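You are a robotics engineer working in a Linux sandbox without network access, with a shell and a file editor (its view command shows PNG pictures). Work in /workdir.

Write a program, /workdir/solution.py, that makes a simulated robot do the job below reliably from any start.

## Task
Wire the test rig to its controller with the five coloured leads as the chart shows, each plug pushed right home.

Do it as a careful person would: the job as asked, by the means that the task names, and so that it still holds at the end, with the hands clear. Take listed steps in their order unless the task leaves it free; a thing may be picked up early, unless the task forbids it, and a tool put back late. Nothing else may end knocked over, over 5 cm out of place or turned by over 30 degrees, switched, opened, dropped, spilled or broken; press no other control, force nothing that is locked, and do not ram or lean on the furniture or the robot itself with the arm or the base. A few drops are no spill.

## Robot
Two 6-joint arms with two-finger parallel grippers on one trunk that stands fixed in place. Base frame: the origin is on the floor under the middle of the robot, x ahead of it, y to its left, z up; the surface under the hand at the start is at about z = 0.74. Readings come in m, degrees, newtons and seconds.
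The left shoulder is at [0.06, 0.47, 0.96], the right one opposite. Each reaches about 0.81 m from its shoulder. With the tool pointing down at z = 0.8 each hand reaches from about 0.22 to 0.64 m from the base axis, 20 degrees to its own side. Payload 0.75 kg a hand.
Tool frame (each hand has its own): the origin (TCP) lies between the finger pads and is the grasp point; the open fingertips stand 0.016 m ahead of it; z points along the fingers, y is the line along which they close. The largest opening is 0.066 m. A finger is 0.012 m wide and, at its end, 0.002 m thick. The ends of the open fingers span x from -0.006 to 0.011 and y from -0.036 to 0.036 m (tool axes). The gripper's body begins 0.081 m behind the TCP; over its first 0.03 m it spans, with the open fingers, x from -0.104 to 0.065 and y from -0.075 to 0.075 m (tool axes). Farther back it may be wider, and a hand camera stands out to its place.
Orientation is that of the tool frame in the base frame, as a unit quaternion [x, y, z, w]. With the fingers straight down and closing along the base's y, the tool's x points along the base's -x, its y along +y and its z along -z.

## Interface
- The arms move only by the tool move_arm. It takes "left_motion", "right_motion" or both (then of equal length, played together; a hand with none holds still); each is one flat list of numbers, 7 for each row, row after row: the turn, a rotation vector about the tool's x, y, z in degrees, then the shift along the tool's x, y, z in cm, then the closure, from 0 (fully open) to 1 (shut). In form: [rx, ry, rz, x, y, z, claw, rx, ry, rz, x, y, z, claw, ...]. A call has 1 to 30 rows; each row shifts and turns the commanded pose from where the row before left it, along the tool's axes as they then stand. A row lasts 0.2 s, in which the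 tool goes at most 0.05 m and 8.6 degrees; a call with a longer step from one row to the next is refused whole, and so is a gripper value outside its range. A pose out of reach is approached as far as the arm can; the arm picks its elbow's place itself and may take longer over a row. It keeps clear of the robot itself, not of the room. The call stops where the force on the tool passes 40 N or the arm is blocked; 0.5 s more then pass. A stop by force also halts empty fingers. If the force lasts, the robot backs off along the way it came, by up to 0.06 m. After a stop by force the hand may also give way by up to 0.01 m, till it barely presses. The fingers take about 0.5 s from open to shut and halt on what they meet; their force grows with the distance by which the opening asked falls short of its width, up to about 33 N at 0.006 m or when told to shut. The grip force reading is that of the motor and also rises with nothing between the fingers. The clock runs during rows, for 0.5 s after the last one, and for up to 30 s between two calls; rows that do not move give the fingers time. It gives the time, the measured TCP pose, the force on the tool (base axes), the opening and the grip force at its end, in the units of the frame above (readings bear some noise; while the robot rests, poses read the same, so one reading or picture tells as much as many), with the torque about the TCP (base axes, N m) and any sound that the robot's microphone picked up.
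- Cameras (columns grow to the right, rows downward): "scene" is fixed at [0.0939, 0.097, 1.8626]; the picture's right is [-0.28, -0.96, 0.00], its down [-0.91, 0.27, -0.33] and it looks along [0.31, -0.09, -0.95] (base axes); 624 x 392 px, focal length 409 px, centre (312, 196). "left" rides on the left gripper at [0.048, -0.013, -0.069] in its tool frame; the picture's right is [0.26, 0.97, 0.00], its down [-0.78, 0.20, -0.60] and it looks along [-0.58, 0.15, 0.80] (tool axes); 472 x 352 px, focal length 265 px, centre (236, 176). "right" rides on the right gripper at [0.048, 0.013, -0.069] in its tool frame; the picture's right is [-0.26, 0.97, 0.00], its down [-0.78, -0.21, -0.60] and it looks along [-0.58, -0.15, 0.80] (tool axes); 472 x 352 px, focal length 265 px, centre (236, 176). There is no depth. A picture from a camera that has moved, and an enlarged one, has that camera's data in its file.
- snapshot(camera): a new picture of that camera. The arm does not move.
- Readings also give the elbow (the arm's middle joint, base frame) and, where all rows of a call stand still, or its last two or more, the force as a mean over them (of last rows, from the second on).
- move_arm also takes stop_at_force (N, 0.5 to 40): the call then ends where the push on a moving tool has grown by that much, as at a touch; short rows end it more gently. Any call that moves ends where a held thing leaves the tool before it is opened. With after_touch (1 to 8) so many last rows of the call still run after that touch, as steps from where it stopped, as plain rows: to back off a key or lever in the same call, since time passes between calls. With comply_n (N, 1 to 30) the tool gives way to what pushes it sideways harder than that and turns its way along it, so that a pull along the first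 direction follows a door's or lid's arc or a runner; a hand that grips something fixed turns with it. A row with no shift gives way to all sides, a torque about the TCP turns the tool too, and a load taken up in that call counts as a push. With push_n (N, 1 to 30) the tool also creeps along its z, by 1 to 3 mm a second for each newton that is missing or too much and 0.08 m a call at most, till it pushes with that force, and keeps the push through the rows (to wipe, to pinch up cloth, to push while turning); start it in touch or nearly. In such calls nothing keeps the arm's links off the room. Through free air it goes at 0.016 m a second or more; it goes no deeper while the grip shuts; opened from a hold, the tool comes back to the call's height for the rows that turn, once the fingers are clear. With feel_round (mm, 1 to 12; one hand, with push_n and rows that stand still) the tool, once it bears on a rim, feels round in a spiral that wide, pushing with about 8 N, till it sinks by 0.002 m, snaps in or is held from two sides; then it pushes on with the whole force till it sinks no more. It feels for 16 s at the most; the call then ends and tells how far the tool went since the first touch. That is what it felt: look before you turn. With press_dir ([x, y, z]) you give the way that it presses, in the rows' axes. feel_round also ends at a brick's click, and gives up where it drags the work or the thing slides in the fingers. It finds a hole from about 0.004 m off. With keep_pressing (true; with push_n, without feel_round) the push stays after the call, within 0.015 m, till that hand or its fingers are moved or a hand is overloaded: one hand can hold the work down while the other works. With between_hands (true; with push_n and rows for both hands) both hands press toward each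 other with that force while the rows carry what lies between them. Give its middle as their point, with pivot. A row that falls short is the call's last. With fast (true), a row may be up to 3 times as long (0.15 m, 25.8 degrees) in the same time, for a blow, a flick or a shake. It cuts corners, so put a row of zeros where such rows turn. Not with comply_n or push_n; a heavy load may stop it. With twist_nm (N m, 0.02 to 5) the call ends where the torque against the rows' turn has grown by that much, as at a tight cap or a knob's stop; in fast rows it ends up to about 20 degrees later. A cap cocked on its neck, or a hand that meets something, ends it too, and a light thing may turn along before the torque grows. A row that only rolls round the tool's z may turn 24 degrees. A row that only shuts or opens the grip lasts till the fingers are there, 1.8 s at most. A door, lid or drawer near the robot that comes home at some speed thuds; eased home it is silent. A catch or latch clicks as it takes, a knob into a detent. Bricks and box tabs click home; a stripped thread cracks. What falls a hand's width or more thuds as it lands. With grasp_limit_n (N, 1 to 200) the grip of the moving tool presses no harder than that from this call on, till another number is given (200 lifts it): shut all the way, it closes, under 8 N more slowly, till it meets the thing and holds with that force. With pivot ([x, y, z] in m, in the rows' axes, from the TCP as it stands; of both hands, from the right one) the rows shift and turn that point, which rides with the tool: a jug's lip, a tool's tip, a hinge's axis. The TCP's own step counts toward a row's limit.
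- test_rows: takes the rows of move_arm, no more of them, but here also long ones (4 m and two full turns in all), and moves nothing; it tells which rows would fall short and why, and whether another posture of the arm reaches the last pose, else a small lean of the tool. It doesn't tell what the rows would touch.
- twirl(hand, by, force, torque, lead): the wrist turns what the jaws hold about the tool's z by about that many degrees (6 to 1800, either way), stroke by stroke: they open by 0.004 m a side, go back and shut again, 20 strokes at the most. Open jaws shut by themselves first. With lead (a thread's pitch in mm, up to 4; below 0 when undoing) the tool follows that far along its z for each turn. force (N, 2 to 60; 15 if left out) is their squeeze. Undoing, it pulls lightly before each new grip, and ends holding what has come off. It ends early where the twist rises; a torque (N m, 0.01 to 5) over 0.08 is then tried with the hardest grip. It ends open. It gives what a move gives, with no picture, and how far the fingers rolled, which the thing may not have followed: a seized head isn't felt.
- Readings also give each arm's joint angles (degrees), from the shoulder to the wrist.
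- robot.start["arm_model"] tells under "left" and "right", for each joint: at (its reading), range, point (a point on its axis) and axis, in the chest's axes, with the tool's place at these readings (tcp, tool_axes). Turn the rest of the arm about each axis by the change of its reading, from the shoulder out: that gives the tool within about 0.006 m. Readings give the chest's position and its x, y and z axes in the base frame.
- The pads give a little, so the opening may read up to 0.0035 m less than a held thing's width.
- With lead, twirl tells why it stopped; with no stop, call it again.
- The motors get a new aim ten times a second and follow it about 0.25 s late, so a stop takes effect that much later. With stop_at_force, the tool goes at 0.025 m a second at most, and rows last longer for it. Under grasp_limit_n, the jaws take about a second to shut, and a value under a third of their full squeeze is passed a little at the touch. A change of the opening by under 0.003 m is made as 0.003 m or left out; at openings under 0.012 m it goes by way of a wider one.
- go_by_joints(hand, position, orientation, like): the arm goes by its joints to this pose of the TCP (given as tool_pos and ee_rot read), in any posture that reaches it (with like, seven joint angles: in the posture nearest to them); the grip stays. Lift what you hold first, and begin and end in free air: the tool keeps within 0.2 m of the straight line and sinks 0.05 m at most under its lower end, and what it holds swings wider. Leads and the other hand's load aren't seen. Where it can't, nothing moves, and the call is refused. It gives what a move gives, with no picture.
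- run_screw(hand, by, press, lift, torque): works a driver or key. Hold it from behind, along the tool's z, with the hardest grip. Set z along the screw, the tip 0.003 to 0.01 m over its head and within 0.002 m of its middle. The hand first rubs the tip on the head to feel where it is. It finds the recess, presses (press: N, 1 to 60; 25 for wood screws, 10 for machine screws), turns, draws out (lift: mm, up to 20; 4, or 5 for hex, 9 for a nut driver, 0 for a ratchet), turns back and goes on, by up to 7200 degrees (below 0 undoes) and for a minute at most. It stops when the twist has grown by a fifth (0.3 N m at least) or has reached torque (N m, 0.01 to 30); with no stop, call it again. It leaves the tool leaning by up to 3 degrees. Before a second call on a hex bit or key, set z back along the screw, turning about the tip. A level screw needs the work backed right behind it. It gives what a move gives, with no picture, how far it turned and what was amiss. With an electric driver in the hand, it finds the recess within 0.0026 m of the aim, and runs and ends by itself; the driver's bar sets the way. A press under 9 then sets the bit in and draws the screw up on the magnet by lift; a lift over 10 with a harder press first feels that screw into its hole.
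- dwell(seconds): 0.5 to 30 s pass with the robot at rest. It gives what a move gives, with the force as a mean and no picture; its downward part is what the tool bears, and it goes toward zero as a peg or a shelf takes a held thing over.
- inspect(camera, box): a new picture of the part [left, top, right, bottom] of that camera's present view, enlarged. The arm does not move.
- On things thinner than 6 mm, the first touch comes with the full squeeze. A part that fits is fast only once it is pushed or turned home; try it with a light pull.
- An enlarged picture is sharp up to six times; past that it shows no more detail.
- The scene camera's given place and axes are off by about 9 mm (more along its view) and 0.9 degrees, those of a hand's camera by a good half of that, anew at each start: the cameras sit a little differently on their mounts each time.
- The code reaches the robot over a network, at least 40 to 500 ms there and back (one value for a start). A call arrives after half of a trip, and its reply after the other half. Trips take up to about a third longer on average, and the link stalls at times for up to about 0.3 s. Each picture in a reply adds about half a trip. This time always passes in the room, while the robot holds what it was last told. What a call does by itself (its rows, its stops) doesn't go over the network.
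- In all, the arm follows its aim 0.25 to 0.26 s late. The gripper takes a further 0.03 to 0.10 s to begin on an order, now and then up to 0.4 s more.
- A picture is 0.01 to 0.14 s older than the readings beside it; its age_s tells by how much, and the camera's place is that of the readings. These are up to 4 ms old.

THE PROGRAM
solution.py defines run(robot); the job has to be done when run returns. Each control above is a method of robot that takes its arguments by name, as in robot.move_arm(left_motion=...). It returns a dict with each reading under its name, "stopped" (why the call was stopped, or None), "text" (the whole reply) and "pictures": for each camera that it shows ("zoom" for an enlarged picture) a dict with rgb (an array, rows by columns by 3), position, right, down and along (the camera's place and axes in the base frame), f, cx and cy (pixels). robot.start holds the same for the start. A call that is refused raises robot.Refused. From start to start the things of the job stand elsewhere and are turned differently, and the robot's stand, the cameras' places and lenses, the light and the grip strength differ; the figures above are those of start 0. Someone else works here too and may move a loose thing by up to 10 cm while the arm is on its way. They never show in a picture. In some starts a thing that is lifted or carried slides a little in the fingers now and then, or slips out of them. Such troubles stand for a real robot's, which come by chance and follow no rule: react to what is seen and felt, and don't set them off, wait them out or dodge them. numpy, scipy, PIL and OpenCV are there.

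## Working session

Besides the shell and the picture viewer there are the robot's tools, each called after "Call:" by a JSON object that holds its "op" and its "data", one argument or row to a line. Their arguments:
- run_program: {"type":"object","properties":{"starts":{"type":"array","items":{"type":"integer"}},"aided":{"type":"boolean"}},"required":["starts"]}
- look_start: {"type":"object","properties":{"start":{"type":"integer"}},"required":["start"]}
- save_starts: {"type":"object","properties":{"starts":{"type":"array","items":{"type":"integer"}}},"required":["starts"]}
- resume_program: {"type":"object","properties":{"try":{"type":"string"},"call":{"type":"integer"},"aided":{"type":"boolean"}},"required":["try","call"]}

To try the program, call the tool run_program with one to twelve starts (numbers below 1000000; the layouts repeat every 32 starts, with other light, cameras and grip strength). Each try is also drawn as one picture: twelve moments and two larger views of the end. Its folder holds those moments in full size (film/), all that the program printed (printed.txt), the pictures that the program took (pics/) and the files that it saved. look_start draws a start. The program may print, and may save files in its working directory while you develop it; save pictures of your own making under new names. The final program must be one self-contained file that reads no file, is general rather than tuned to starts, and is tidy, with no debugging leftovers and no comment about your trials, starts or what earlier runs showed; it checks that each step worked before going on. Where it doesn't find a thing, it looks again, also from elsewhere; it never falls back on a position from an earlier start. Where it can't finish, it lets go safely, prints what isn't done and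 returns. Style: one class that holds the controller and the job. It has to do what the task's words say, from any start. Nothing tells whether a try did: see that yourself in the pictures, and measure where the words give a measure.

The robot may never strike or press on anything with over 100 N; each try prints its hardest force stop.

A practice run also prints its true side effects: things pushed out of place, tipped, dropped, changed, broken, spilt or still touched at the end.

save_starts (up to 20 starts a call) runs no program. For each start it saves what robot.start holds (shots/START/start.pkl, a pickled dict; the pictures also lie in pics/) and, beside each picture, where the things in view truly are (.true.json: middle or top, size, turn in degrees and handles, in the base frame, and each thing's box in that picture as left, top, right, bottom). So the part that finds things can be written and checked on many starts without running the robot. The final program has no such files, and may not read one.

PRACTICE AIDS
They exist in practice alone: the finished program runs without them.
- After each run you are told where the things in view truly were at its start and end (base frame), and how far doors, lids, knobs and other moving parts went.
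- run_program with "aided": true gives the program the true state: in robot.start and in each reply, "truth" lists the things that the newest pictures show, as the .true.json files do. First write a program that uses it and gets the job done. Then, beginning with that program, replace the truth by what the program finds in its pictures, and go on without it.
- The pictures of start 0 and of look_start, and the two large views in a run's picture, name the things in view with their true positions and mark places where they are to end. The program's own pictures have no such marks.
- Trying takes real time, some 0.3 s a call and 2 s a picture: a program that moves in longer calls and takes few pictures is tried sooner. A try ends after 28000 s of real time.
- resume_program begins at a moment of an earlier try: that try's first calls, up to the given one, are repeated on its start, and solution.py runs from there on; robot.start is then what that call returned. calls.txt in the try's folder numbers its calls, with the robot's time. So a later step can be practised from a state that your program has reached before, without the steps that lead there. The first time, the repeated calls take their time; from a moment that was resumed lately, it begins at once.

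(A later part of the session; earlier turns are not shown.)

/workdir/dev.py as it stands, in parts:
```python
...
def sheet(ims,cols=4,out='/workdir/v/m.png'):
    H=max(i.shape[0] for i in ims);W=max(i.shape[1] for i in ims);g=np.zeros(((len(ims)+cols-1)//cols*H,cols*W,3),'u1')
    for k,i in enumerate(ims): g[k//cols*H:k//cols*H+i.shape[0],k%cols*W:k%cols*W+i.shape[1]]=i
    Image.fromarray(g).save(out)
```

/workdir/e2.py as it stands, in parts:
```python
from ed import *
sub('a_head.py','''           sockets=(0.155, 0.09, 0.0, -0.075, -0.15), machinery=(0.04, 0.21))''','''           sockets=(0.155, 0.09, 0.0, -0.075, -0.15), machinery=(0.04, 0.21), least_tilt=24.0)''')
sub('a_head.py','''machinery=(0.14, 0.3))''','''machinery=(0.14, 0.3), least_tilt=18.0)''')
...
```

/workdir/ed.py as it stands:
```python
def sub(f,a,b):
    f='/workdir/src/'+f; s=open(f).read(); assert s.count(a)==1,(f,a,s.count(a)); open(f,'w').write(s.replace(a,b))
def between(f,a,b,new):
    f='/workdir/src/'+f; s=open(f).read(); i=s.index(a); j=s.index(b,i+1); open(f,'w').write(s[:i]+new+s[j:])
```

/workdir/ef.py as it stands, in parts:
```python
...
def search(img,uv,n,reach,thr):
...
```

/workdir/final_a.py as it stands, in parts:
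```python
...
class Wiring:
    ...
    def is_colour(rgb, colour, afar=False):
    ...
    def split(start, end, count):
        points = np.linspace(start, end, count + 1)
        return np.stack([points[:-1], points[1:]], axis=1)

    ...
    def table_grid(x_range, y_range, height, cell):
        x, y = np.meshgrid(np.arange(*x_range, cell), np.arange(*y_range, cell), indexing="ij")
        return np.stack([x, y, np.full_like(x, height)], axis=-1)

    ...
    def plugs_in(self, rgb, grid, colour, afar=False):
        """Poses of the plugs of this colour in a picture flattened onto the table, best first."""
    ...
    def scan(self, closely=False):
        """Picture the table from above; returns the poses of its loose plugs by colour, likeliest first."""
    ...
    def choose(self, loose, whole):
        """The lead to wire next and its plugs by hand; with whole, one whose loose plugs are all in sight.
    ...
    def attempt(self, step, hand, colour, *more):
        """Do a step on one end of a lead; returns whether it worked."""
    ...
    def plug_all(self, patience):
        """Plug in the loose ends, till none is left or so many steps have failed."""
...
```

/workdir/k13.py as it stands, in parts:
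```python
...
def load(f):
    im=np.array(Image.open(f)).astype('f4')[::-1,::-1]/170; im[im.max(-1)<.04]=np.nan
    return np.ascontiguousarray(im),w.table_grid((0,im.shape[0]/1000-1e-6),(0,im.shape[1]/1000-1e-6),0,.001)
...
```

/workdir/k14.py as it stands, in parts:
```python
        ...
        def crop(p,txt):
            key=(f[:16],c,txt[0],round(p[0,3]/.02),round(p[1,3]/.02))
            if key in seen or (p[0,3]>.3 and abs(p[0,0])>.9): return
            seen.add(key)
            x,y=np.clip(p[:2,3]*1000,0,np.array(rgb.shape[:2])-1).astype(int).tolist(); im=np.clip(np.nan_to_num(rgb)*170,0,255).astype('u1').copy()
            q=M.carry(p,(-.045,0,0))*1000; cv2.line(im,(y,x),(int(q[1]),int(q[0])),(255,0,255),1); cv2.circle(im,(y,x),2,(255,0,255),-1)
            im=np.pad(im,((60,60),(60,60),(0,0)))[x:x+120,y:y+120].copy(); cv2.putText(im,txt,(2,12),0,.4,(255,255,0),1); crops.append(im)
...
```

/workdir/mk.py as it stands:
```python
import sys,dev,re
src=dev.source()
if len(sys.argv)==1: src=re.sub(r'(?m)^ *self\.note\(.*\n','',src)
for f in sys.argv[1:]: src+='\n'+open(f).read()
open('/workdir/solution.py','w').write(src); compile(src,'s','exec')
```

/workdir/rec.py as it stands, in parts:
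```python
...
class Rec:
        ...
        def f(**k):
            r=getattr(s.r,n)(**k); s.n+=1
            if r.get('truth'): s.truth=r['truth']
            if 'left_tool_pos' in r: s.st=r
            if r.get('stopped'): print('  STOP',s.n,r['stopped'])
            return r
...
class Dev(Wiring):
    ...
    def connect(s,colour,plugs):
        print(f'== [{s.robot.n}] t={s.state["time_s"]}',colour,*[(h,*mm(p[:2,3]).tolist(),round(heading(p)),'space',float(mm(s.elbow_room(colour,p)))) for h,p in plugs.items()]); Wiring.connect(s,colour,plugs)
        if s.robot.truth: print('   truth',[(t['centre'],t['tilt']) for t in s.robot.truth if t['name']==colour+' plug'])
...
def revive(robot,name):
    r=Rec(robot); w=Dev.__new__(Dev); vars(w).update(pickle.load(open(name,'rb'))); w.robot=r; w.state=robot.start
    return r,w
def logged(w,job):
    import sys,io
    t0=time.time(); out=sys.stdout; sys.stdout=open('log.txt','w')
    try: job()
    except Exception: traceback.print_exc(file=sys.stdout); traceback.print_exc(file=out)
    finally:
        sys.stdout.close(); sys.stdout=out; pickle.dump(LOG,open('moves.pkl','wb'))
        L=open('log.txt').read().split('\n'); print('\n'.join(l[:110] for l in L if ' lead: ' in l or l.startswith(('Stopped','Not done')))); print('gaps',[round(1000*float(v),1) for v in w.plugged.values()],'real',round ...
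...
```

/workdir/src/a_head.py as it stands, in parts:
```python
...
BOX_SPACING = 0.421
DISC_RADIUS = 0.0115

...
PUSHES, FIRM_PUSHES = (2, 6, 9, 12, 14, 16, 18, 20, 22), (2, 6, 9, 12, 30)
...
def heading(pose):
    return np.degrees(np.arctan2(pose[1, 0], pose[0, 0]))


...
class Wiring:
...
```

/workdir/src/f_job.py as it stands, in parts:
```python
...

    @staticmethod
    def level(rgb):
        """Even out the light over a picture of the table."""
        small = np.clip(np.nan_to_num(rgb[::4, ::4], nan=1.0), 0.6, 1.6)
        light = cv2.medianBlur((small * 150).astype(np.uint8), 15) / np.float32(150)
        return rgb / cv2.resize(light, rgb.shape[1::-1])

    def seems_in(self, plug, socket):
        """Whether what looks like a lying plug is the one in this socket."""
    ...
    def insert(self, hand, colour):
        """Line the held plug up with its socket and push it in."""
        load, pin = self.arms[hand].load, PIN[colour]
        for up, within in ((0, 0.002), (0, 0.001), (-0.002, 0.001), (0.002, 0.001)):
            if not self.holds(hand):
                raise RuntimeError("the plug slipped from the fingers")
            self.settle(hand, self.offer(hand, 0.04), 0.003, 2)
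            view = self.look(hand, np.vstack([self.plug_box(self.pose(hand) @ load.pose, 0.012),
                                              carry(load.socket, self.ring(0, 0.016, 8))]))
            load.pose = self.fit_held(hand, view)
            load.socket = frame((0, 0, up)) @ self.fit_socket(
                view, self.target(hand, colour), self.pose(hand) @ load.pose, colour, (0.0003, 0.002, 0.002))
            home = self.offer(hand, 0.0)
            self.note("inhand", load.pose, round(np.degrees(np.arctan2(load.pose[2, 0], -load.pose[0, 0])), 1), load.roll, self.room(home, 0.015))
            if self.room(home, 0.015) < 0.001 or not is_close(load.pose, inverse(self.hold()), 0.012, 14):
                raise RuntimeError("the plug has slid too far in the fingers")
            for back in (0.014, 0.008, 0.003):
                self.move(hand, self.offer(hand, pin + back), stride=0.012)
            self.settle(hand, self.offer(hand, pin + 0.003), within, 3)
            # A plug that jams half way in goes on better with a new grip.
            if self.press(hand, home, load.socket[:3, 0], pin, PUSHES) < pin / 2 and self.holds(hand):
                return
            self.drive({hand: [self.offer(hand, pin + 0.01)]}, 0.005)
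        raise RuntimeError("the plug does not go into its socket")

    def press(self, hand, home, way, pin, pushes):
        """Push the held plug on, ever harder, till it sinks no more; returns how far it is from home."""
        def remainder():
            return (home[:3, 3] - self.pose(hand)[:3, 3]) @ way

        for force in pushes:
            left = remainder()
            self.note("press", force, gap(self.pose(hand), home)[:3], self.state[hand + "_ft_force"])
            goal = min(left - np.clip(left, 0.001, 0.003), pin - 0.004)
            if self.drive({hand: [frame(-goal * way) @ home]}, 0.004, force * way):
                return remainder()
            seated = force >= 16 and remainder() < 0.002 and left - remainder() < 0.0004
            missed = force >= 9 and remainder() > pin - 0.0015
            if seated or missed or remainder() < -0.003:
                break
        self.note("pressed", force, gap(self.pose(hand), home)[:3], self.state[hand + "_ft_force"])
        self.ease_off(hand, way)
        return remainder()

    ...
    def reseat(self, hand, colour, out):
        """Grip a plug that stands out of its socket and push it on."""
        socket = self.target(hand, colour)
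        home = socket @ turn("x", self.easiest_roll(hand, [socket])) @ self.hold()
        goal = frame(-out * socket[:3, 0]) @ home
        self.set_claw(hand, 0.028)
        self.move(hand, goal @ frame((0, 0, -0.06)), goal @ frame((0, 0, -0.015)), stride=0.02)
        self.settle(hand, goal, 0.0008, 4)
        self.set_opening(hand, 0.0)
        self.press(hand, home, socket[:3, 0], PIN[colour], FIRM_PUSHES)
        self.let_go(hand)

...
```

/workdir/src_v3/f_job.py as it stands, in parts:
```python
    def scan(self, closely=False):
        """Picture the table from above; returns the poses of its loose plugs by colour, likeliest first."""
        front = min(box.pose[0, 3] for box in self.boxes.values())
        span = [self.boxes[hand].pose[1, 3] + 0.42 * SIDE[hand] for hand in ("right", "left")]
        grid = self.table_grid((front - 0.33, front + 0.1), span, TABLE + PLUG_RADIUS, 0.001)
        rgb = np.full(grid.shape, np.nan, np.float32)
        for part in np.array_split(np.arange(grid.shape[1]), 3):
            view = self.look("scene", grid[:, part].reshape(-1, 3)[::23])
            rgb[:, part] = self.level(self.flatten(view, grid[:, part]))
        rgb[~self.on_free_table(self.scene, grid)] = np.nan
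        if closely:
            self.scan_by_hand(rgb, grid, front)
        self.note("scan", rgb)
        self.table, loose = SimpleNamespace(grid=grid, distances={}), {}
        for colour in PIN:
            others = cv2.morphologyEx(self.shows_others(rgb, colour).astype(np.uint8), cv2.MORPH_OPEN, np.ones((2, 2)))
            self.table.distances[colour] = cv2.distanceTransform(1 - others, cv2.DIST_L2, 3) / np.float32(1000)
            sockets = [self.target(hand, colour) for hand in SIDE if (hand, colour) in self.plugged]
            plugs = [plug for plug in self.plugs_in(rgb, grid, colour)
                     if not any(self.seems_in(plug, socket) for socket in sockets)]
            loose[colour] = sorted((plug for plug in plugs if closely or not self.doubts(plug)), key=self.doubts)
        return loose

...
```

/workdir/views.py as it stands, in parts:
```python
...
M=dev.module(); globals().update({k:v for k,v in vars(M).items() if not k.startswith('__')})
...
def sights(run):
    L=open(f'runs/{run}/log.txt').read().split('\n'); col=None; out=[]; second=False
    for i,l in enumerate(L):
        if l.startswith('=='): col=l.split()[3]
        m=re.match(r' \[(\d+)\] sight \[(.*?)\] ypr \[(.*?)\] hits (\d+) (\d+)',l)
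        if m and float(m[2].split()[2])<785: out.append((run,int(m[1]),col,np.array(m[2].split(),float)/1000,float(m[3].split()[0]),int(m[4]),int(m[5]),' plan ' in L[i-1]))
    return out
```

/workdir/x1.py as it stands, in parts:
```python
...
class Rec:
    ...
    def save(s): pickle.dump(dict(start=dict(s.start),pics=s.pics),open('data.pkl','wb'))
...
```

```bash
cd /workdir && cat > k39.py <<'E'
import glob,numpy as np,re
from PIL import Image
out=[]
for d in sorted(glob.glob('runs/03[0279]*')):
    fs=sorted(glob.glob(d+'/scan*.jpg'))
    if not fs: continue
    a=np.array(Image.open(fs[0])).astype(float)/170
    e=[]
    for part in np.array_split(np.arange(150,a.shape[1]-150),5):
        p=np.median(a[:,part].mean(2),1); k=330+np.argmax(np.append(p[330:]<0.8,True)); e.append(k-100)
    out.append(e)
out=np.array(out); print(len(out),np.percentile(out,[0,5,25,50,75,95,100],axis=0))
E
python3 k39.py; sed -n 1,45p src/f_job.py | head -60; grep -n "def plan_tug" -A16 src/*.py | cut -c1-170; grep -n "def tug" -A30 src/f_job.py | cut -c1-170
```

```text
46 [[230.   230.   230.   230.   230.  ]
 [230.   231.25 232.25 232.   230.  ]
 [294.5  238.   254.25 251.25 257.25]
 [309.   255.5  275.   266.   297.5 ]
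 [330.   272.25 307.5  282.5  312.75]
 [330.   317.25 318.   313.25 330.  ]
 [330.   330.   330.   330.   330.  ]]

    def scan(self, closely=False):
        """Picture the table from above; returns the poses of its loose plugs by colour, likeliest first."""
        front = min(box.pose[0, 3] for box in self.boxes.values())
        span = [self.boxes[hand].pose[1, 3] + 0.42 * SIDE[hand] for hand in ("right", "left")]
        grid = self.table_grid((front - 0.33, front + 0.1), span, TABLE + PLUG_RADIUS, 0.001)
        rgb = np.full(grid.shape, np.nan, np.float32)
        for part in np.array_split(np.arange(grid.shape[1]), 3):
            view = self.look("scene", grid[:, part].reshape(-1, 3)[::23])
            rgb[:, part] = self.level(self.flatten(view, grid[:, part]))
        # Whatever is dark and wider than a plug is the robot, seen in front of the table.
        dark = ((rgb.max(axis=-1) < 0.8) & (grid[..., 0] > front - 0.275)).astype(np.uint8)
        robot = cv2.dilate(cv2.erode(dark, np.ones((29, 29))), np.ones((49, 49))) > 0
        rgb[robot | ~self.on_free_table(self.scene, grid)] = np.nan
        if closely:
            self.scan_by_hand(rgb, grid, front)
        self.note("scan", rgb)
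        rgb[grid[..., 0] < front - 0.315] = np.nan
        self.table, loose = SimpleNamespace(rgb=rgb, grid=grid, leads={}, distances={}), {}
        for colour in PIN:
            self.table.leads[colour], self.table.distances[colour] = self.leads_in(rgb, colour)
            sockets = [self.target(hand, colour) for hand in SIDE if (hand, colour) in self.plugged]
            plugs = [plug for plug in self.plugs_in(rgb, grid, colour, afar=not closely)
                     if plug[0, 3] > front - 0.297 and not any(self.seems_in(plug, socket) for socket in sockets)]
            hopeful = [plug for plug in plugs if self.failures_at(plug) < 2 + closely]
            loose[colour] = sorted(hopeful, key=self.failures_at)
        return loose

    def failures_at(self, plug):
        """How often a hand has failed to take a plug at this place."""
        return sum(is_close(plug, spot, 0.02, 181) for spot in self.shunned)

    def scan_by_hand(self, rgb, grid, front):
        """Lay the hand cameras' views of the table over the scene camera's."""
        nearest = np.full(grid.shape[:2], 0.2)
        for hand, side in SIDE.items():
            self.unpark(hand)
            self.set_claw(hand, FULL_OPENING)
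            for back, y in ((0.13, 0.12), (0.13, 0.3), (0.13, 0.48), (0.27, 0.48), (0.27, 0.3), (0.27, 0.12)):
                self.move(hand, frame((front - back, side * y, TABLE + 0.25)) @ attitude(-10))
                view = self.look(hand)
                seen = self.level(self.flatten(view, grid))
                distance = norm(grid[..., :2] - (front - back + 0.02, side * y), axis=-1)
                better = (distance < nearest) & ~np.isnan(seen[..., 0]) & self.on_free_table(view, grid)
                rgb[better], nearest[better] = seen[better], distance[better]
src/f_job.py:181:    def plan_tug(self, hand, colour, rgb, grid, end):
src/f_job.py-182-        """The tool's pose that takes a lead by a free stretch of its cord, not far from this end."""
src/f_job.py-183-        own, space = self.leads_in(rgb, colour)
src/f_job.py-184-        own &= norm(grid - end, axis=-1) > 0.055
src/f_job.py-185-        points = grid[own]
src/f_job.py-186-        costs = np.abs(norm(points - end, axis=1) - 0.09) + 10 * np.maximum(0.025 - space[own], 0)
src/f_job.py-187-        for point in points[np.argsort(costs)][::20]:
src/f_job.py-188-            stretch = points[norm(points - point, axis=1) < 0.012]
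src/f_job.py-189-            x, y, _ = np.linalg.svd(stretch - stretch.mean(axis=0))[2][0]
src/f_job.py-190-            place = frame((*stretch.mean(axis=0)[:2], TABLE + PLUG_RADIUS)) @ turn("z", np.degrees(np.arctan2(y, x)))
src/f_job.py-191-            for yaw in (0, 180):
src/f_job.py-192-                tool = place @ self.hold(0, yaw, 10, opening=0.03, clearance=0.001)
src/f_job.py-193-                if len(stretch) > 30 and self.strain(hand, tool, 0.03) == 0:
src/f_job.py-194-                    return tool
src/f_job.py-195-        raise RuntimeError("the cord cannot be reached")
src/f_job.py-196-
src/f_job.py-197-    def free_spot(self, hand):
459:    def tug(self, hand, colour):
460-        """Draw a plug that cannot be found or taken into the open by its cord."""
461-        cord = self.table.grid[self.table.leads[colour]]
462-        if not len(cord):
463-            raise RuntimeError("the lead is not in sight")
464-        end, rgb, grid = cord[np.argmax(SIDE[hand] * cord[:, 1])], self.table.rgb, self.table.grid
465-        self.set_claw(hand, 0.05)
466-        tool = self.plan_tug(hand, colour, rgb, grid, end)
467-        self.hover(hand, hovering(tool))
468-        x, y, z = tool[:3, 3]
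469-        grid = self.table_grid((x - 0.05, x + 0.05), (y - 0.05, y + 0.05), TABLE + 0.004, 0.001)
470-        tool = self.plan_tug(hand, colour, self.flatten(self.look(hand), grid), grid, end)
471-        self.note("tug", hand, end, tool, round(heading(tool)))
472-        self.set_claw(hand, 0.03)
473-        self.move(hand, tool @ frame((0, 0, -0.04)), tool @ frame((0, 0, -0.004)), stride=0.015)
474-        self.settle(hand, tool, 0.001, 2)
475-        self.set_opening(hand, 0.0)
476-        self.note("gripped", hand, self.opening(hand))
477-        pull = (tool[:3, 3] - end) * (1, 1, 0)
478-        pull *= np.clip(norm(pull) + 0.02, 0.08, 0.14) / norm(pull)
479-        pull[0] = np.clip(tool[0, 3] + pull[0], 0.29, self.boxes[hand].pose[0, 3] - 0.1) - tool[0, 3]
480-        way = [frame(share * pull + (0, 0, up)) @ tool for share, up in ((0.1, 0.05), (0.9, 0.05), (1, 0.012))]
481-        self.move(hand, *way, stride=0.015)
482-        self.let_go(hand)
483-        self.shunned.clear()
484-
485-    def lay(self, hand):
486-        """Put the held plug down at a free spot and let go; returns the spot."""
487-        spot = self.free_spot(hand)
488-        self.note("spot", hand, spot, round(heading(spot)))
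489-        goal = spot @ inverse(self.arms[hand].load.pose)
```

```bash
cd /workdir && python3 - <<'E'
from PIL import Image, ImageDraw
import glob,re
d='runs/039_start4023/'
calls=[int(l.split()[0]) for l in open(d+'calls.txt') if re.search('snapshot|inspect',l)]
fs=sorted([f for f in glob.glob(d+'pics/*.png') if '/000_' not in f],key=lambda f:int(f.split('/')[-1].split('_')[0]))
m=dict(zip(calls,fs)); ids=[c for c in calls if 411<c<452]; print(ids)
ids=[ids[k] for k in (0,1,2,6,7,8,-1)]
W,H=472,352
im=Image.new('RGB',(W*3,H*3))
for k,i in enumerate(ids):
    t=Image.open(m[i]).convert('RGB').resize((W,H)); ImageDraw.Draw(t).text((3,3),str(i),fill=(255,255,0))
    im.paste(t,((k%3)*W,(k//3)*H))
t=Image.open(d+'scan442.jpg').crop((200,230,672,430)); im.paste(t,(W,2*H))
t=Image.open(d+'scan411.jpg').crop((200,230,672,430)); im.paste(t,(2*W,2*H))
im.save('v/m.png')
E
```

```text
[412, 413, 414, 417, 419, 421, 423, 425, 427, 431, 433, 435, 437, 439, 441, 445, 447, 449]
```

View /workdir/v/m.png

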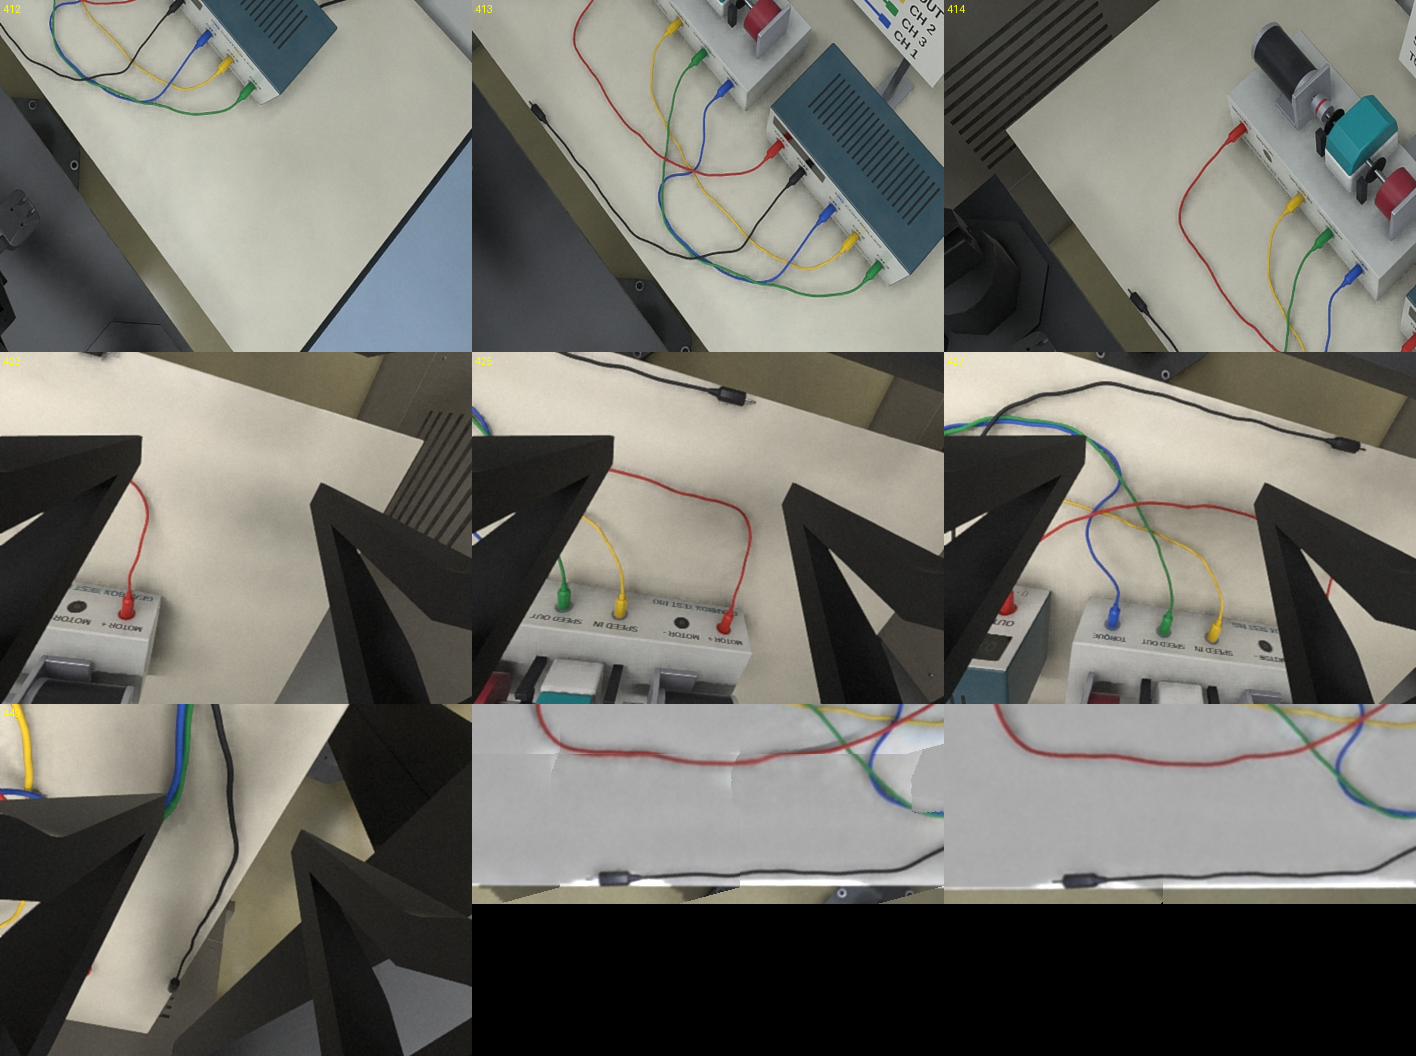

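```bash
cd /workdir && cat > k40.py <<'E'
from views import *
import sys
w=M.Wiring.__new__(M.Wiring); ims=[]; n=0
for d in sorted(glob.glob('runs/03[0279]*')):
    if not glob.glob(d+'/scan*.jpg'): continue
    L=open(d+'/log.txt').read(); close={int(a) for a in re.findall(r'\[(\d+)\] loose True',L)}
    fs=sorted(glob.glob(d+'/scan*.jpg'),key=lambda f:int(re.search(r'scan(\d+)',f)[1]))
    for f in fs[:3]+[f for f in fs[3:9] if int(re.search(r'scan(\d+)',f)[1]) in close or '4023' in f]:
        k=int(re.search(r'scan(\d+)',f)[1])
        a=np.array(Image.open(f))[::-1,::-1][:110]; rgb=a.astype(np.float32)/170
        rgb[cv2.dilate((a.max(2)<6).astype('u1'),np.ones((3,3)))>0]=np.nan
        grid=w.table_grid((-.33,-.33+.1095),(0,a.shape[1]*.001-.0005),.7474,.001); rgb[grid[...,0]<-.315]=np.nan; n+=1
        for p in w.plugs_in(rgb,grid,'black',afar=k not in close):
            if p[0,3]<=-.297:
                c=int(p[1,3]*1000); im=np.pad(a,((0,0),(90,90),(0,0)))[:80,c:c+180][::-1,::-1].copy(); im=cv2.resize(im,None,fx=1.5,fy=1.5)
                cv2.putText(im,f'{d[5:]} {k}{"c"*(k in close)} {1000*p[0,3]:.0f} {heading(p):.0f}',(2,12),0,.4,(255,0,255),1); ims.append(im)
print(n,len(ims)); dev.sheet(ims[:40],5)
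E
time python3 k40.py
```

```text
154 49
real	0m25.591s
user	0m24.897s
sys	0m0.245s
```

View /workdir/v/m.png

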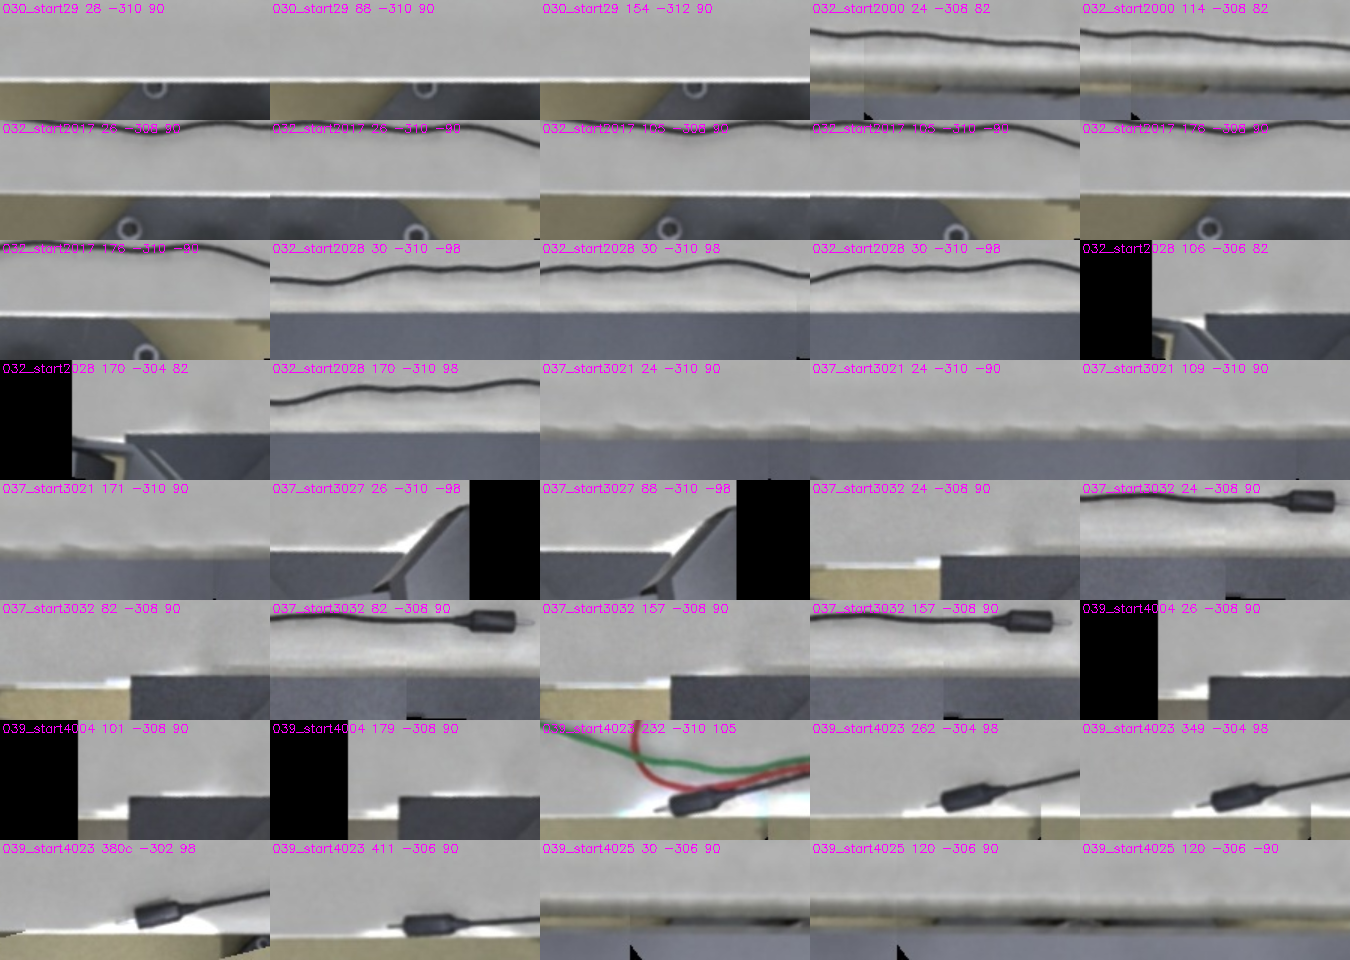

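```bash
cd /workdir && cp -r src src_v7 && python3 lg.py 039_start4023 176 204 settle | cut -c1-110 && python3 - <<'E'
from ed import *
sub('a_head.py','DISC_RADIUS = 0.0115','DISC_RADIUS = 0.01155')
sub('f_job.py','colour, (0.0003, 0.002, 0.002))','colour, (0.002, 0.002, 0.002))')
sub('f_job.py','''            missed = force >= 9 and remainder() > pin - 0.0015
''','''            # A pin that bears on the socket's rim would skid off it under a harder push.
            missed = force >= 9 and remainder() > (pin / 2 if force >= 12 and not entered else pin - 0.0015)
''')
sub('f_job.py','def press(self, hand, home, way, pin, pushes):','def press(self, hand, home, way, pin, entered):')
sub('f_job.py','for force in pushes:','for force in FIRM_PUSHES if entered else PUSHES:')
sub('f_job.py','pin, PUSHES) <','pin, entered=False) <')
sub('f_job.py','PIN[colour], FIRM_PUSHES)','PIN[colour], entered=True)')
sub('f_job.py','''        rgb[grid[..., 0] < front - 0.315] = np.nan
''','''        rgb[self.beyond_table(rgb, front - grid[..., 0])] = np.nan
        # From afar, dark things behind the table's edge pass for plugs.
        nearest = front - (0.315 if closely else 0.297)
''')
sub('f_job.py','if plug[0, 3] > front - 0.297 and','if plug[0, 3] > nearest and')
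sub('f_job.py','''    def failures_at(self, plug):''','''    @staticmethod
    def beyond_table(rgb, depth):
        """Where a picture flattened onto the table shows what lies off its near edge, by depth before the boxes."""
        other = (depth > 0.315) | (depth > 0.29) & ~(rgb.min(axis=-1) > 0.85)
        strip = cv2.morphologyEx(other.astype(np.uint8), cv2.MORPH_OPEN, np.ones((17, 71)))
        return (strip > 0) | (depth > 0.315)

    def failures_at(self, plug):''')
E
sed -i 's/rgb\[grid\[...,0\]<-.315\]=np.nan/rgb[w.beyond_table(rgb,-grid[...,0])]=np.nan; a=np.where(np.isnan(rgb),(60,0,0),a).astype("u1")/' k40.py && python3 k40.py
```

```text
[176] insert left red
[178] held [501.9 412. 788.9] ypr [ 0.3 0.7 -23.1] hits 45 0
[178] socket [538.9 411.3 791.4] ypr [ 0.2 -0. 0. ] hits 41 0
[178] inhand [-11.6 0.2 18.6] 25.8 -20.0 0.0084
[181] press 2 [-17.3 -0.3 0.6] [-10.8, -0.3, 3.2]
[182] press 6 [-12.2 0.5 1.9] [-23.7, 0.5, 9.9]
[183] press 9 [-11.8 0.3 1. ] [-30.7, -0.1, 9.1]
[184] press 12 [-11.6 0. 0.9] [-29.8, 0.8, 8.1]
[185] press 14 [-11. -0.5 0. ] [-30.4, 2.7, 7.8]
[186] press 16 [-10.8 -0.5 -0.3] [-39.2, -0.6, 5.2]
STOP 187 stopped in row 1 (left hand): the force on the tool passed its limit at 40 N 
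[190] held [498.1 414.3 794.4] ypr [ 3.5 -7.7 -22.9] hits 53 1
[190] socket [538.8 411.1 791.5] ypr [ 0.2 -0. 0. ] hits 33 0
[190] inhand [-10.9 0.2 15.6] 17.8 -20.0 0.0018
[196] press 2 [-17.2 0.9 -1.2] [12.2, 0.0, -8.7]
[197] press 6 [-12.5 -0.6 1.1] [-17.8, 1.1, 5.7]
[198] press 9 [-12.3 -0.5 1.1] [-26.1, 0.3, 6.5]
[199] press 12 [-12. -0.8 0.9] [-25.0, 1.0, 7.1]
[200] press 14 [-11.9 -1. 0.9] [-32.2, 0.4, 4.5]
[201] press 16 [-11.7 -1. 0.7] [-37.2, 0.1, 5.4]
[202] press 18 [-10.9 -1. 0.7] [-34.6, 2.3, 4.4]
STOP 203 stopped in row 1 (left hand): the force on the tool passed its limit at 40 N 
154 5
```

View /workdir/v/m.png

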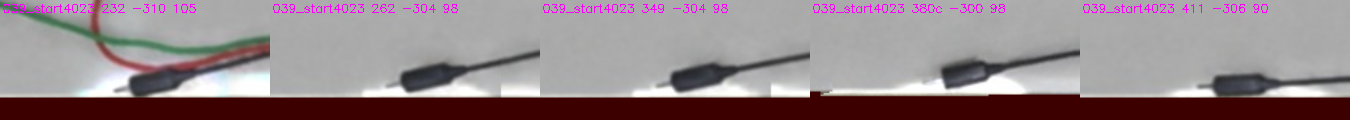

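```bash
cd /workdir && cat > k41.py <<'E'
import pickle,numpy as np
np.set_printoptions(precision=2,suppress=True,linewidth=190)
R=pickle.load(open('ins2.pkl','rb'))
for hand in('left','right'):
  for pin in(14,9):
    g=[r for r in R if r['hand']==hand and r['pin']==pin and len(r['press'])>=4]
    P=np.array([[p[1][1:] for p in r['press'][:4]] for r in g]); print(hand,pin,len(g),'mean y,z by step',P.mean(0).ravel(),'sd',P.std(0).ravel())
print('rim stalls (first tries)')
for r in R:
    if len(r['press'])>=3:
        seq=[-p[1][0] for p in r['press'][1:]]+([-r['end'][1][0]] if 'end' in r else [])
        if len(seq)>=3 and seq[2]>r['pin']*.58:
            o=r['res']['old'][0]; f=r['res']['mid'][0]
            print(r['run'],r['n'],r['hand'][0],r['col'],r['out'],np.array(seq[:5]),'yz',r['press'][0][1][1:],r['press'][1][1][1:],'old',o,'mid',f,'held',r['hypr'][:2],r['hh'],r['roll'])
# aim error at first contact relative to the free-depth estimate, for plugs that entered
g=[r for r in R if r['pin']==14 and r['out']=='ok' and len(r['press'])>=4]
e=np.array([r['press'][1][1][2]+r['res']['old'][0][2]-r['res']['mid'][0][2] for r in g]); print('entered: z at contact',np.percentile(e,[0,5,25,50,75,95,100]))
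e=np.array([r['press'][3][1][2]+r['res']['old'][0][2]-r['res']['mid'][0][2] for r in g]); print('entered: z inside',np.percentile(e,[0,5,25,50,75,95,100]))
E
python3 k41.py
```

```text
left 14 97 mean y,z by step [-0.08 -0.06 -0.25 -0.28 -0.31 -0.37 -0.33 -0.19] sd [0.59 0.49 0.53 0.69 0.54 0.65 0.64 0.67]
left 9 133 mean y,z by step [-0.05 -0.12 -0.37 -0.07 -0.4  -0.05 -0.47 -0.06] sd [0.65 0.6  0.56 0.44 0.56 0.44 0.6  0.43]
right 14 89 mean y,z by step [ 0.03 -0.26  0.42 -0.3   0.36 -0.33  0.46 -0.24] sd [0.65 0.55 0.47 0.44 0.52 0.4  0.5  0.51]
right 9 136 mean y,z by step [ 0.11 -0.17  0.19 -0.12  0.21 -0.06  0.29 -0.08] sd [0.64 0.52 0.42 0.48 0.4  0.46 0.45 0.44]
rim stalls (first tries)
030_start11 107 l blue retry [8.2 8.1 8. ] yz [-1.3 -0.1] [-2.   0.9] old [-0.02 -0.05  0.82] mid [-0.11 -0.07  0.85] held [0.2 0.8] ['36', '0'] -0.0
030_start23 200 r red retry [13.7 13.6 13.4] yz [1.6 0.7] [3.7 0.7] old [-0.01 -0.29  0.2 ] mid [-0.09 -0.28  0.22] held [-0.7 -0.7] ['45', '11'] 10.0
032_start2000 193 l green retry [8.2 8.1 7.9] yz [-1.5 -0.1] [-3.2  0. ] old [-0.1  -1.17  0.68] mid [-0.57 -1.25  0.87] held [-0.   0.5] ['37', '0'] -0.0
032_start2017 410 r black retry [13.1 13.  12.8] yz [ 1.5 -0.4] [ 2.3 -0.2] old [0.03 0.12 0.71] mid [0.32 0.09 0.62] held [-0.6  0.5] ['48', '1'] 0.0
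032_start2022 315 r red retry [12.2 10.9  8.5  6. ] yz [-0.8  0. ] [0.5 0.1] old [-0.   -0.39  1.1 ] mid [-0.04 -0.38  1.13] held [-1.7 -6.1] ['39', '3'] 10.0
037_start3032 48 l red retry [13.  12.5 12.3 10.3  4.5] yz [-1.7  0.1] [-1.  -0.9] old [-0.08 -0.1   0.32] mid [-0.85 -0.12  0.61] held [ 0.8 -1.2] ['34', '13'] -20.0
039_start4004 136 l black empty [10.6 10.5 10.2 10.   9.5] yz [0.6 0.5] [1.3 2.5] old [ 0.14 -3.46  5.57] mid [ 4.32 -3.73  3.93] held [0.3 1.3] ['26', '12'] -30.0
039_start4004 194 l black empty [9.6 9.1 8.6 8.4 6.6] yz [-0.4  0.8] [0.4 0.9] old [ 0.13 -3.44  5.55] mid [ 4.13 -3.73  3.87] held [ 0.6 -0.5] ['24', '15'] -30.0
039_start4004 445 l red empty [10.6 10.   9.9  9.7  8.7] yz [-0.4  0.2] [-0.6  2. ] old [ 0.1  -3.95  4.28] mid [ 3.03 -3.98  3.1 ] held [0.4 0.6] ['37', '0'] -20.0
039_start4004 498 l red empty [9.6 8.9 8.7 8.  7.5] yz [-0.1 -0.1] [0.4 1.9] old [ 0.15 -3.84  4.82] mid [ 4.32 -3.76  3.11] held [ 0.4 -1.6] ['33', '5'] -20.0
039_start4004 534 l red empty [10.2  9.4  9.   7.9  4.5] yz [-0.9 -0. ] [-1.1  0.6] old [ 0.11 -3.9   4.03] mid [ 3.12 -3.91  2.76] held [ 0.5 -0.1] ['37', '0'] -20.0
039_start4004 572 l red empty [10.6 10.4 10.2  9.8  9.1] yz [-0.9  0.1] [-1.   0.3] old [ 0.12 -3.91  4.13] mid [ 3.38 -3.87  2.83] held [0.5 0.9] ['32', '0'] -20.0
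039_start4023 178 l red retry [12.2 11.8 11.6 11.  10.8] yz [-0.3  0.6] [0.5 1.9] old [ 0.19 -1.41  1.77] mid [ 1.66 -1.41  1.12] held [0.3 0.7] ['45', '0'] -20.0
039_start4029 69 r yellow ok [7.8 6.2 5.4 2.6 1. ] yz [-0.2  0.2] [ 0.5 -0.3] old [-0.15 -0.3   0.25] mid [-1.16 -0.14  0.68] held [0.4 2.5] ['40', '13'] 0.0
039_start4031 309 r black retry [14.  13.8 13.7] yz [ 0.9 -0.1] [2.2 0. ] old [ 0.02 -1.01  0.67] mid [ 0.06 -1.01  0.65] held [-0.4  0.7] ['46', '0'] 0.0
entered: z at contact [-1.16 -1.01 -0.72 -0.53 -0.23  0.53  1.43]
entered: z inside [-1.36 -1.07 -0.69 -0.41 -0.11  0.91  1.23]
```

```bash
cd /workdir && python3 - <<'E'
from ed import *
sub('f_job.py','''        # From afar, dark things behind the table's edge pass for plugs.
        nearest = front - (0.315 if closely else 0.297)
''','')
sub('f_job.py','if plug[0, 3] > nearest and not any','if not any')
sub('f_job.py','((0, 0.002), (0, 0.001),','((0, 0.0015), (0, 0.001),')
E
cat > k42.py <<'E'
from views import *
w=M.Wiring.__new__(M.Wiring); ims=[]
for k,close in((411,0),(442,1),(458,0),(489,1),(536,1),(1023,1),(1039,0),(1070,1)):
    a=np.array(Image.open(f'runs/039_start4023/scan{k}.jpg'))[::-1,::-1][:110]; rgb=a.astype(np.float32)/170
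    grid=w.table_grid((-.33,-.33+.1095),(0,a.shape[1]*.001-.0005),.7474,.001); rgb[w.beyond_table(rgb,-grid[...,0])]=np.nan
    P=w.plugs_in(rgb,grid,'black',afar=not close); print(k,[(p[:2,3].round(3),round(heading(p))) for p in P])
    b=np.where(np.isnan(rgb),(60,0,0),a).astype('u1'); m=w.is_colour(rgb,'black',not close); c=b.copy(); c[m]=(0,255,0)
    ims.append(cv2.resize(np.vstack([b[:50,820:980][::-1,::-1],c[:50,820:980][::-1,::-1]]),None,fx=2,fy=2))
dev.sheet(ims,4)
E
python3 k42.py
```

```text
411 [(array([-0.306,  0.937]), 90)]
442 []
458 [(array([-0.306,  0.937]), 90)]
489 []
536 []
1023 []
1039 [(array([-0.308,  0.937]), 90)]
1070 []
```

View /workdir/v/m.png

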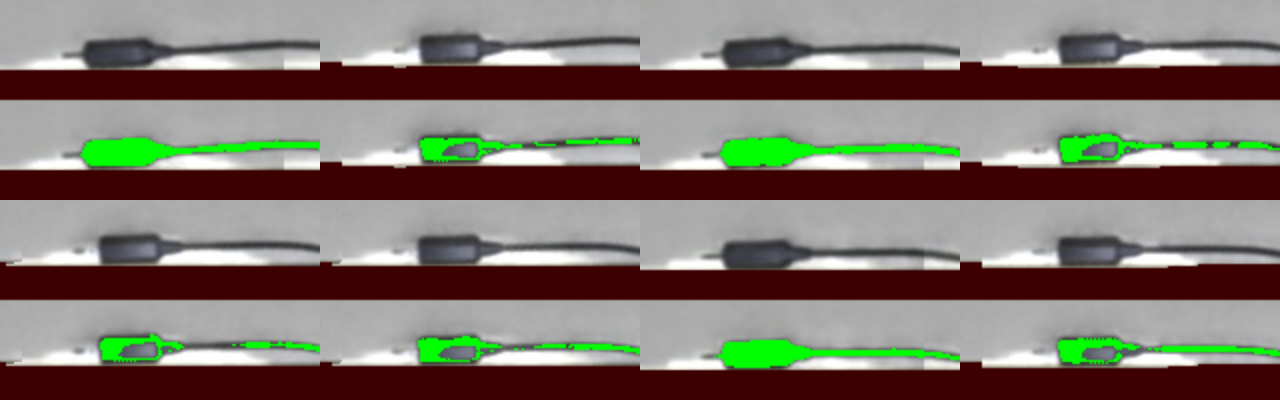

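```bash
cd /workdir && cat x11.py; ls runs/039_start4023/w*.pkl | head -12; ls runs/039_start4004/[wi]*.pkl | head -30 | xargs -n1 basename | tr '\n' ' '
```

```text
def run(robot):
    C=[('032_start2019','i186','right','red'),('032_start2022','i312','right','red'),('032_start2016','i381','right','red'),('032_start2016','w432','right','red'),('032_start2015','i195','left','red'),('032_start2016','i085','right','black')]
    def d(c):
        L=pickle.load(open(f'/workdir/runs/{c[0]}/moves.pkl','rb'))
        return sum(norm([x for x in L if x[0]==h and x[1]<=int(c[1][1:])][-1][3][:3,3]-robot.start[h+'_tool_pos']) for h in SIDE)
    c=min(C,key=d); r,w=revive(robot,f'/workdir/runs/{c[0]}/{c[1]}.pkl'); hand,colour=c[2:]; print(c,d(c))
    w.boxes['left'].least_tilt=24;w.boxes['right'].least_tilt=18
    def job():
        if c[1][0]=='w': w.troubles=[]; w.plug_all(4); return
        load=w.arms[hand].load; load.roll=w.easiest_roll(hand,[load.socket@frame((-b,0,.008)) for b in(.005,.06)])
        w.move(hand,w.offer(hand,.05),stride=.02); w.attempt(w.plug_in,hand,colour)
    logged(w,job)
    print('\n'.join(' '.join(l.split())[:100] for l in open('log.txt') if any(k in l for k in('inhand','press','seat','STOP','plan','gripp','spot'))))
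runs/039_start4023/w025.pkl
runs/039_start4023/w095.pkl
runs/039_start4023/w1036.pkl
runs/039_start4023/w1039.pkl
runs/039_start4023/w155.pkl
runs/039_start4023/w229.pkl
runs/039_start4023/w259.pkl
runs/039_start4023/w346.pkl
runs/039_start4023/w349.pkl
runs/039_start4023/w408.pkl
runs/039_start4023/w411.pkl
runs/039_start4023/w455.pkl
i060.pkl i078.pkl i134.pkl i155.pkl i192.pkl i270.pkl i288.pkl i348.pkl i368.pkl i402.pkl i443.pkl i465.pkl i496.pkl i532.pkl i570.pkl i605.pkl w023.pkl w098.pkl w176.pkl w215.pkl w324.pkl w387.pkl w421.pkl w483.pkl w519.pkl w554.pkl w591.pkl 
```

```bash
cd /workdir && cat > x12.py <<'E'
def run(robot):
    C=[('039_start4023','w408'),('039_start4023','w259'),('039_start4023','w229'),('039_start4023','i176'),('039_start4004','w098'),('039_start4004','w421')]
    def d(c):
        t=[float(l.split()[1]) for l in open(f'/workdir/runs/{c[0]}/calls.txt') if int(l.split()[0])==int(c[1][1:])][0]
        return abs(t-robot.start['time_s'])
    c=min(C,key=d); r,w=revive(robot,f'/workdir/runs/{c[0]}/{c[1]}.pkl'); print(c,d(c)); w.troubles=[]
    def job():
        if c[1][0]=='i': w.attempt(w.plug_in,'left','red'); return
        task=w.choose(w.scan(),whole=True); w.connect(*task)
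        if c[1] in('w259','w229'): w.plug_all(4)
    logged(w,job)
    print('\n'.join(' '.join(l.split())[:110] for l in open('log.txt') if any(k in l for k in('==','pressed','seat','STOP','plan','gripp','spot','loose','socket [')))[:2500])
E
python3 mk.py rec.py x12.py
```

```text
(no output)
```

Call:
{"op": "resume_program", "data": {
  "try": "runs/039_start4023",
  "call": 408
}}

```text
start 4023: the program ran to its end; ended at 493 s after 32 calls; force stops 8, the hardest at 40 N; side effects: none; picture: runs/040_start4023/film.png
truly, at the start (base frame, m): red lead middle [0.316, -0.067, 0.743]; red plug middle [0.37, 0.278, 0.748], turned -8.0 degrees; red plug middle [0.26, -0.411, 0.748], turned -7.0 degrees; black lead middle [0.331, -0.013, 0.743]; black plug middle [0.285, 0.306, 0.748], turned -4.0 degrees; black plug middle [0.378, -0.334, 0.748], turned 8.0 degrees; yellow lead middle [0.431, -0.043, 0.743]; yellow plug middle [0.441, 0.281, 0.748], turned -1.0 degrees; yellow plug middle [0.421, -0.367, 0.748], turned 1.0 degrees; green lead middle [0.276, 0.067, 0.744]; green plug middle [0.312, 0.419, 0.748], turned 2.0 degrees; green plug middle [0.313, -0.28, 0.748], turned -170.0 degrees; blue lead middle [0.41, 0.065, 0.744]; blue plug middle [0.383, 0.4, 0.748], turned -177.0 degrees; blue plug middle [0.496, -0.254, 0.748], turned 31.0 degrees
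truly, at the end (base frame, m): red lead middle [0.4, 0.212, 0.759]; red plug middle [0.531, 0.41, 0.79], turned -90.0 degrees; red plug middle [0.531, -0.035, 0.79], turned -91.0 degrees; black lead middle [0.404, 0.121, 0.763]; black plug middle [0.532, 0.345, 0.79], turned -89.0 degrees; black plug middle [0.531, -0.095, 0.79], turned -91.0 degrees; yellow lead middle [0.425, 0.009, 0.759]; yellow plug middle [0.529, 0.255, 0.79], turned -97.0 degrees; yellow plug middle [0.529, -0.235, 0.79], turned 15.0 degrees; green lead middle [0.384, -0.048, 0.761]; green plug middle [0.529, 0.18, 0.79], turned -89.0 degrees; green plug middle [0.529, -0.295, 0.79], turned -90.0 degrees; blue lead middle [0.383, -0.038, 0.76]; blue plug middle [0.529, 0.105, 0.791], turned 111.0 degrees; blue plug middle [0.529, -0.175, 0.79], turned 90.0 degrees
('039_start4023', 'w408') 0.0

gaps [0.6, 0.7, 0.3, 0.4, 0.5, 0.6, 0.2, 0.3, 0.5, 0.6] real 100
[3] loose False {'black': [(229, 358, 90)]}
== [3] t=454.2 black ('left', 229.1, 358.1, 90, 'space', 118.4000015258789)
[6] plan left (0.016, 0, 25.0, 16, 0.021, 0.0) True 16.0 0.0077
[12] gripped left 0.0146
[15] socket [539.2 347.5 789.7] ypr [ 0.2 -0. -0. ] hits 46 0
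[24] pressed 16 [ 0.2 -0.2 0.9] [-37.8, 6.8, 5.1]
[30] socket [539.2 346.3 789.7] ypr [ 0.2 0. -0. ] hits 37 0
[30] seat left black 0.6
```

Call:
{"op": "resume_program", "data": {
  "try": "runs/039_start4004",
  "call": 421
}}

```text
start 4004: the program ran to its end; ended at 768 s after 97 calls; force stops 5, the hardest at 40 N; side effects: none; picture: runs/041_start4004/film.png
truly, at the start (base frame, m): red lead middle [0.334, 0.027, 0.743]; red plug middle [0.327, 0.374, 0.748], turned 4.0 degrees; red plug middle [0.336, -0.321, 0.748], turned 3.0 degrees; black lead middle [0.237, -0.053, 0.743]; black plug middle [0.231, 0.273, 0.748], turned 2.0 degrees; black plug middle [0.244, -0.38, 0.748], turned 2.0 degrees; yellow lead middle [0.369, -0.055, 0.744]; yellow plug middle [0.271, 0.25, 0.748], turned 16.0 degrees; yellow plug middle [0.435, -0.368, 0.748], turned 13.0 degrees; green lead middle [0.271, 0.028, 0.743]; green plug middle [0.257, 0.388, 0.748], turned 3.0 degrees; green plug middle [0.287, -0.332, 0.748], turned 3.0 degrees; blue lead middle [0.414, 0.061, 0.743]; blue plug middle [0.369, 0.394, 0.748], turned 9.0 degrees; blue plug middle [0.458, -0.272, 0.748], turned 9.0 degrees
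truly, at the end (base frame, m): red lead middle [0.335, 0.187, 0.759]; red plug middle [0.481, 0.41, 0.79], turned -90.0 degrees; red plug middle [0.481, -0.035, 0.79], turned -89.0 degrees; black lead middle [0.355, 0.126, 0.758]; black plug middle [0.481, 0.345, 0.79], turned -90.0 degrees; black plug middle [0.481, -0.095, 0.79], turned -91.0 degrees; yellow lead middle [0.375, 0.01, 0.761]; yellow plug middle [0.479, 0.255, 0.791], turned -121.0 degrees; yellow plug middle [0.479, -0.235, 0.79], turned 83.0 degrees; green lead middle [0.337, -0.052, 0.757]; green plug middle [0.479, 0.18, 0.791], turned -99.0 degrees; green plug middle [0.479, -0.295, 0.79], turned 97.0 degrees; blue lead middle [0.423, 0.009, 0.759]; blue plug middle [0.479, 0.105, 0.79], turned -88.0 degrees; blue plug middle [0.479, -0.175, 0.79], turned 50.0 degrees
('039_start4004', 'w421') 0.0

gaps [0.3, 0.4, 0.2, -0.1, 0.2, 0.2, 0.1, -0.2, 0.4, 0.6] real 272
[3] loose False {'red': [(319, 384, 98), (329, -338, -90)], 'black': [(191, 270, -90), (191, 330, 90), (189, -
== [3] t=624.6 red ('left', 319.3, 384.3, 98, 'space', 136.1999969482422) ('right', 329.3, -337.6, -90, 'space
[6] plan left (0.016, 0, 25.0, 0, 0.024, 0.0005) True 0.0 0.0466
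[16] gripped left 0.0146
[18] plan right (0.016, 0, 25.0, 0, 0.024, 0.0005) True 0.0 0.0455
[24] gripped right 0.0146
[27] socket [491. 414.2 791.7] ypr [ 0.2 -0. -0. ] hits 36 0
[39] pressed 22 [3. 0.9 0.4] [-37.5, 1.4, 1.4]
[45] socket [485.8 415.5 789.3] ypr [0.2 0. 0. ] hits 38 0
[45] seat left red 0.4
[48] socket [486.8 -34.8 790.4] ypr [0.1 0. 0. ] hits 33 0
[57] pressed 9 [-13.3 2.1 2.6] [-23.5, -13.9, 3.8]
[62] socket [487.1 -34.6 790.7] ypr [ 0.1 -0. -0. ] hits 32 0
STOP 75 stopped in row 1 (right hand): the force on the tool passed its limit at 40 N (the readings are from a
[79] socket [487.4 -33.9 790.2] ypr [0.1 0. 0. ] hits 41 0
[79] seat right red 5.8
STOP 90 stopped in row 5 (right hand): the force on the tool passed its limit at 40 N (the readings are from a
[94] socket [487.2 -34.2 790.2] ypr [0.1 0. 0. ] hits 40 0
[94] seat right red 0.6
```

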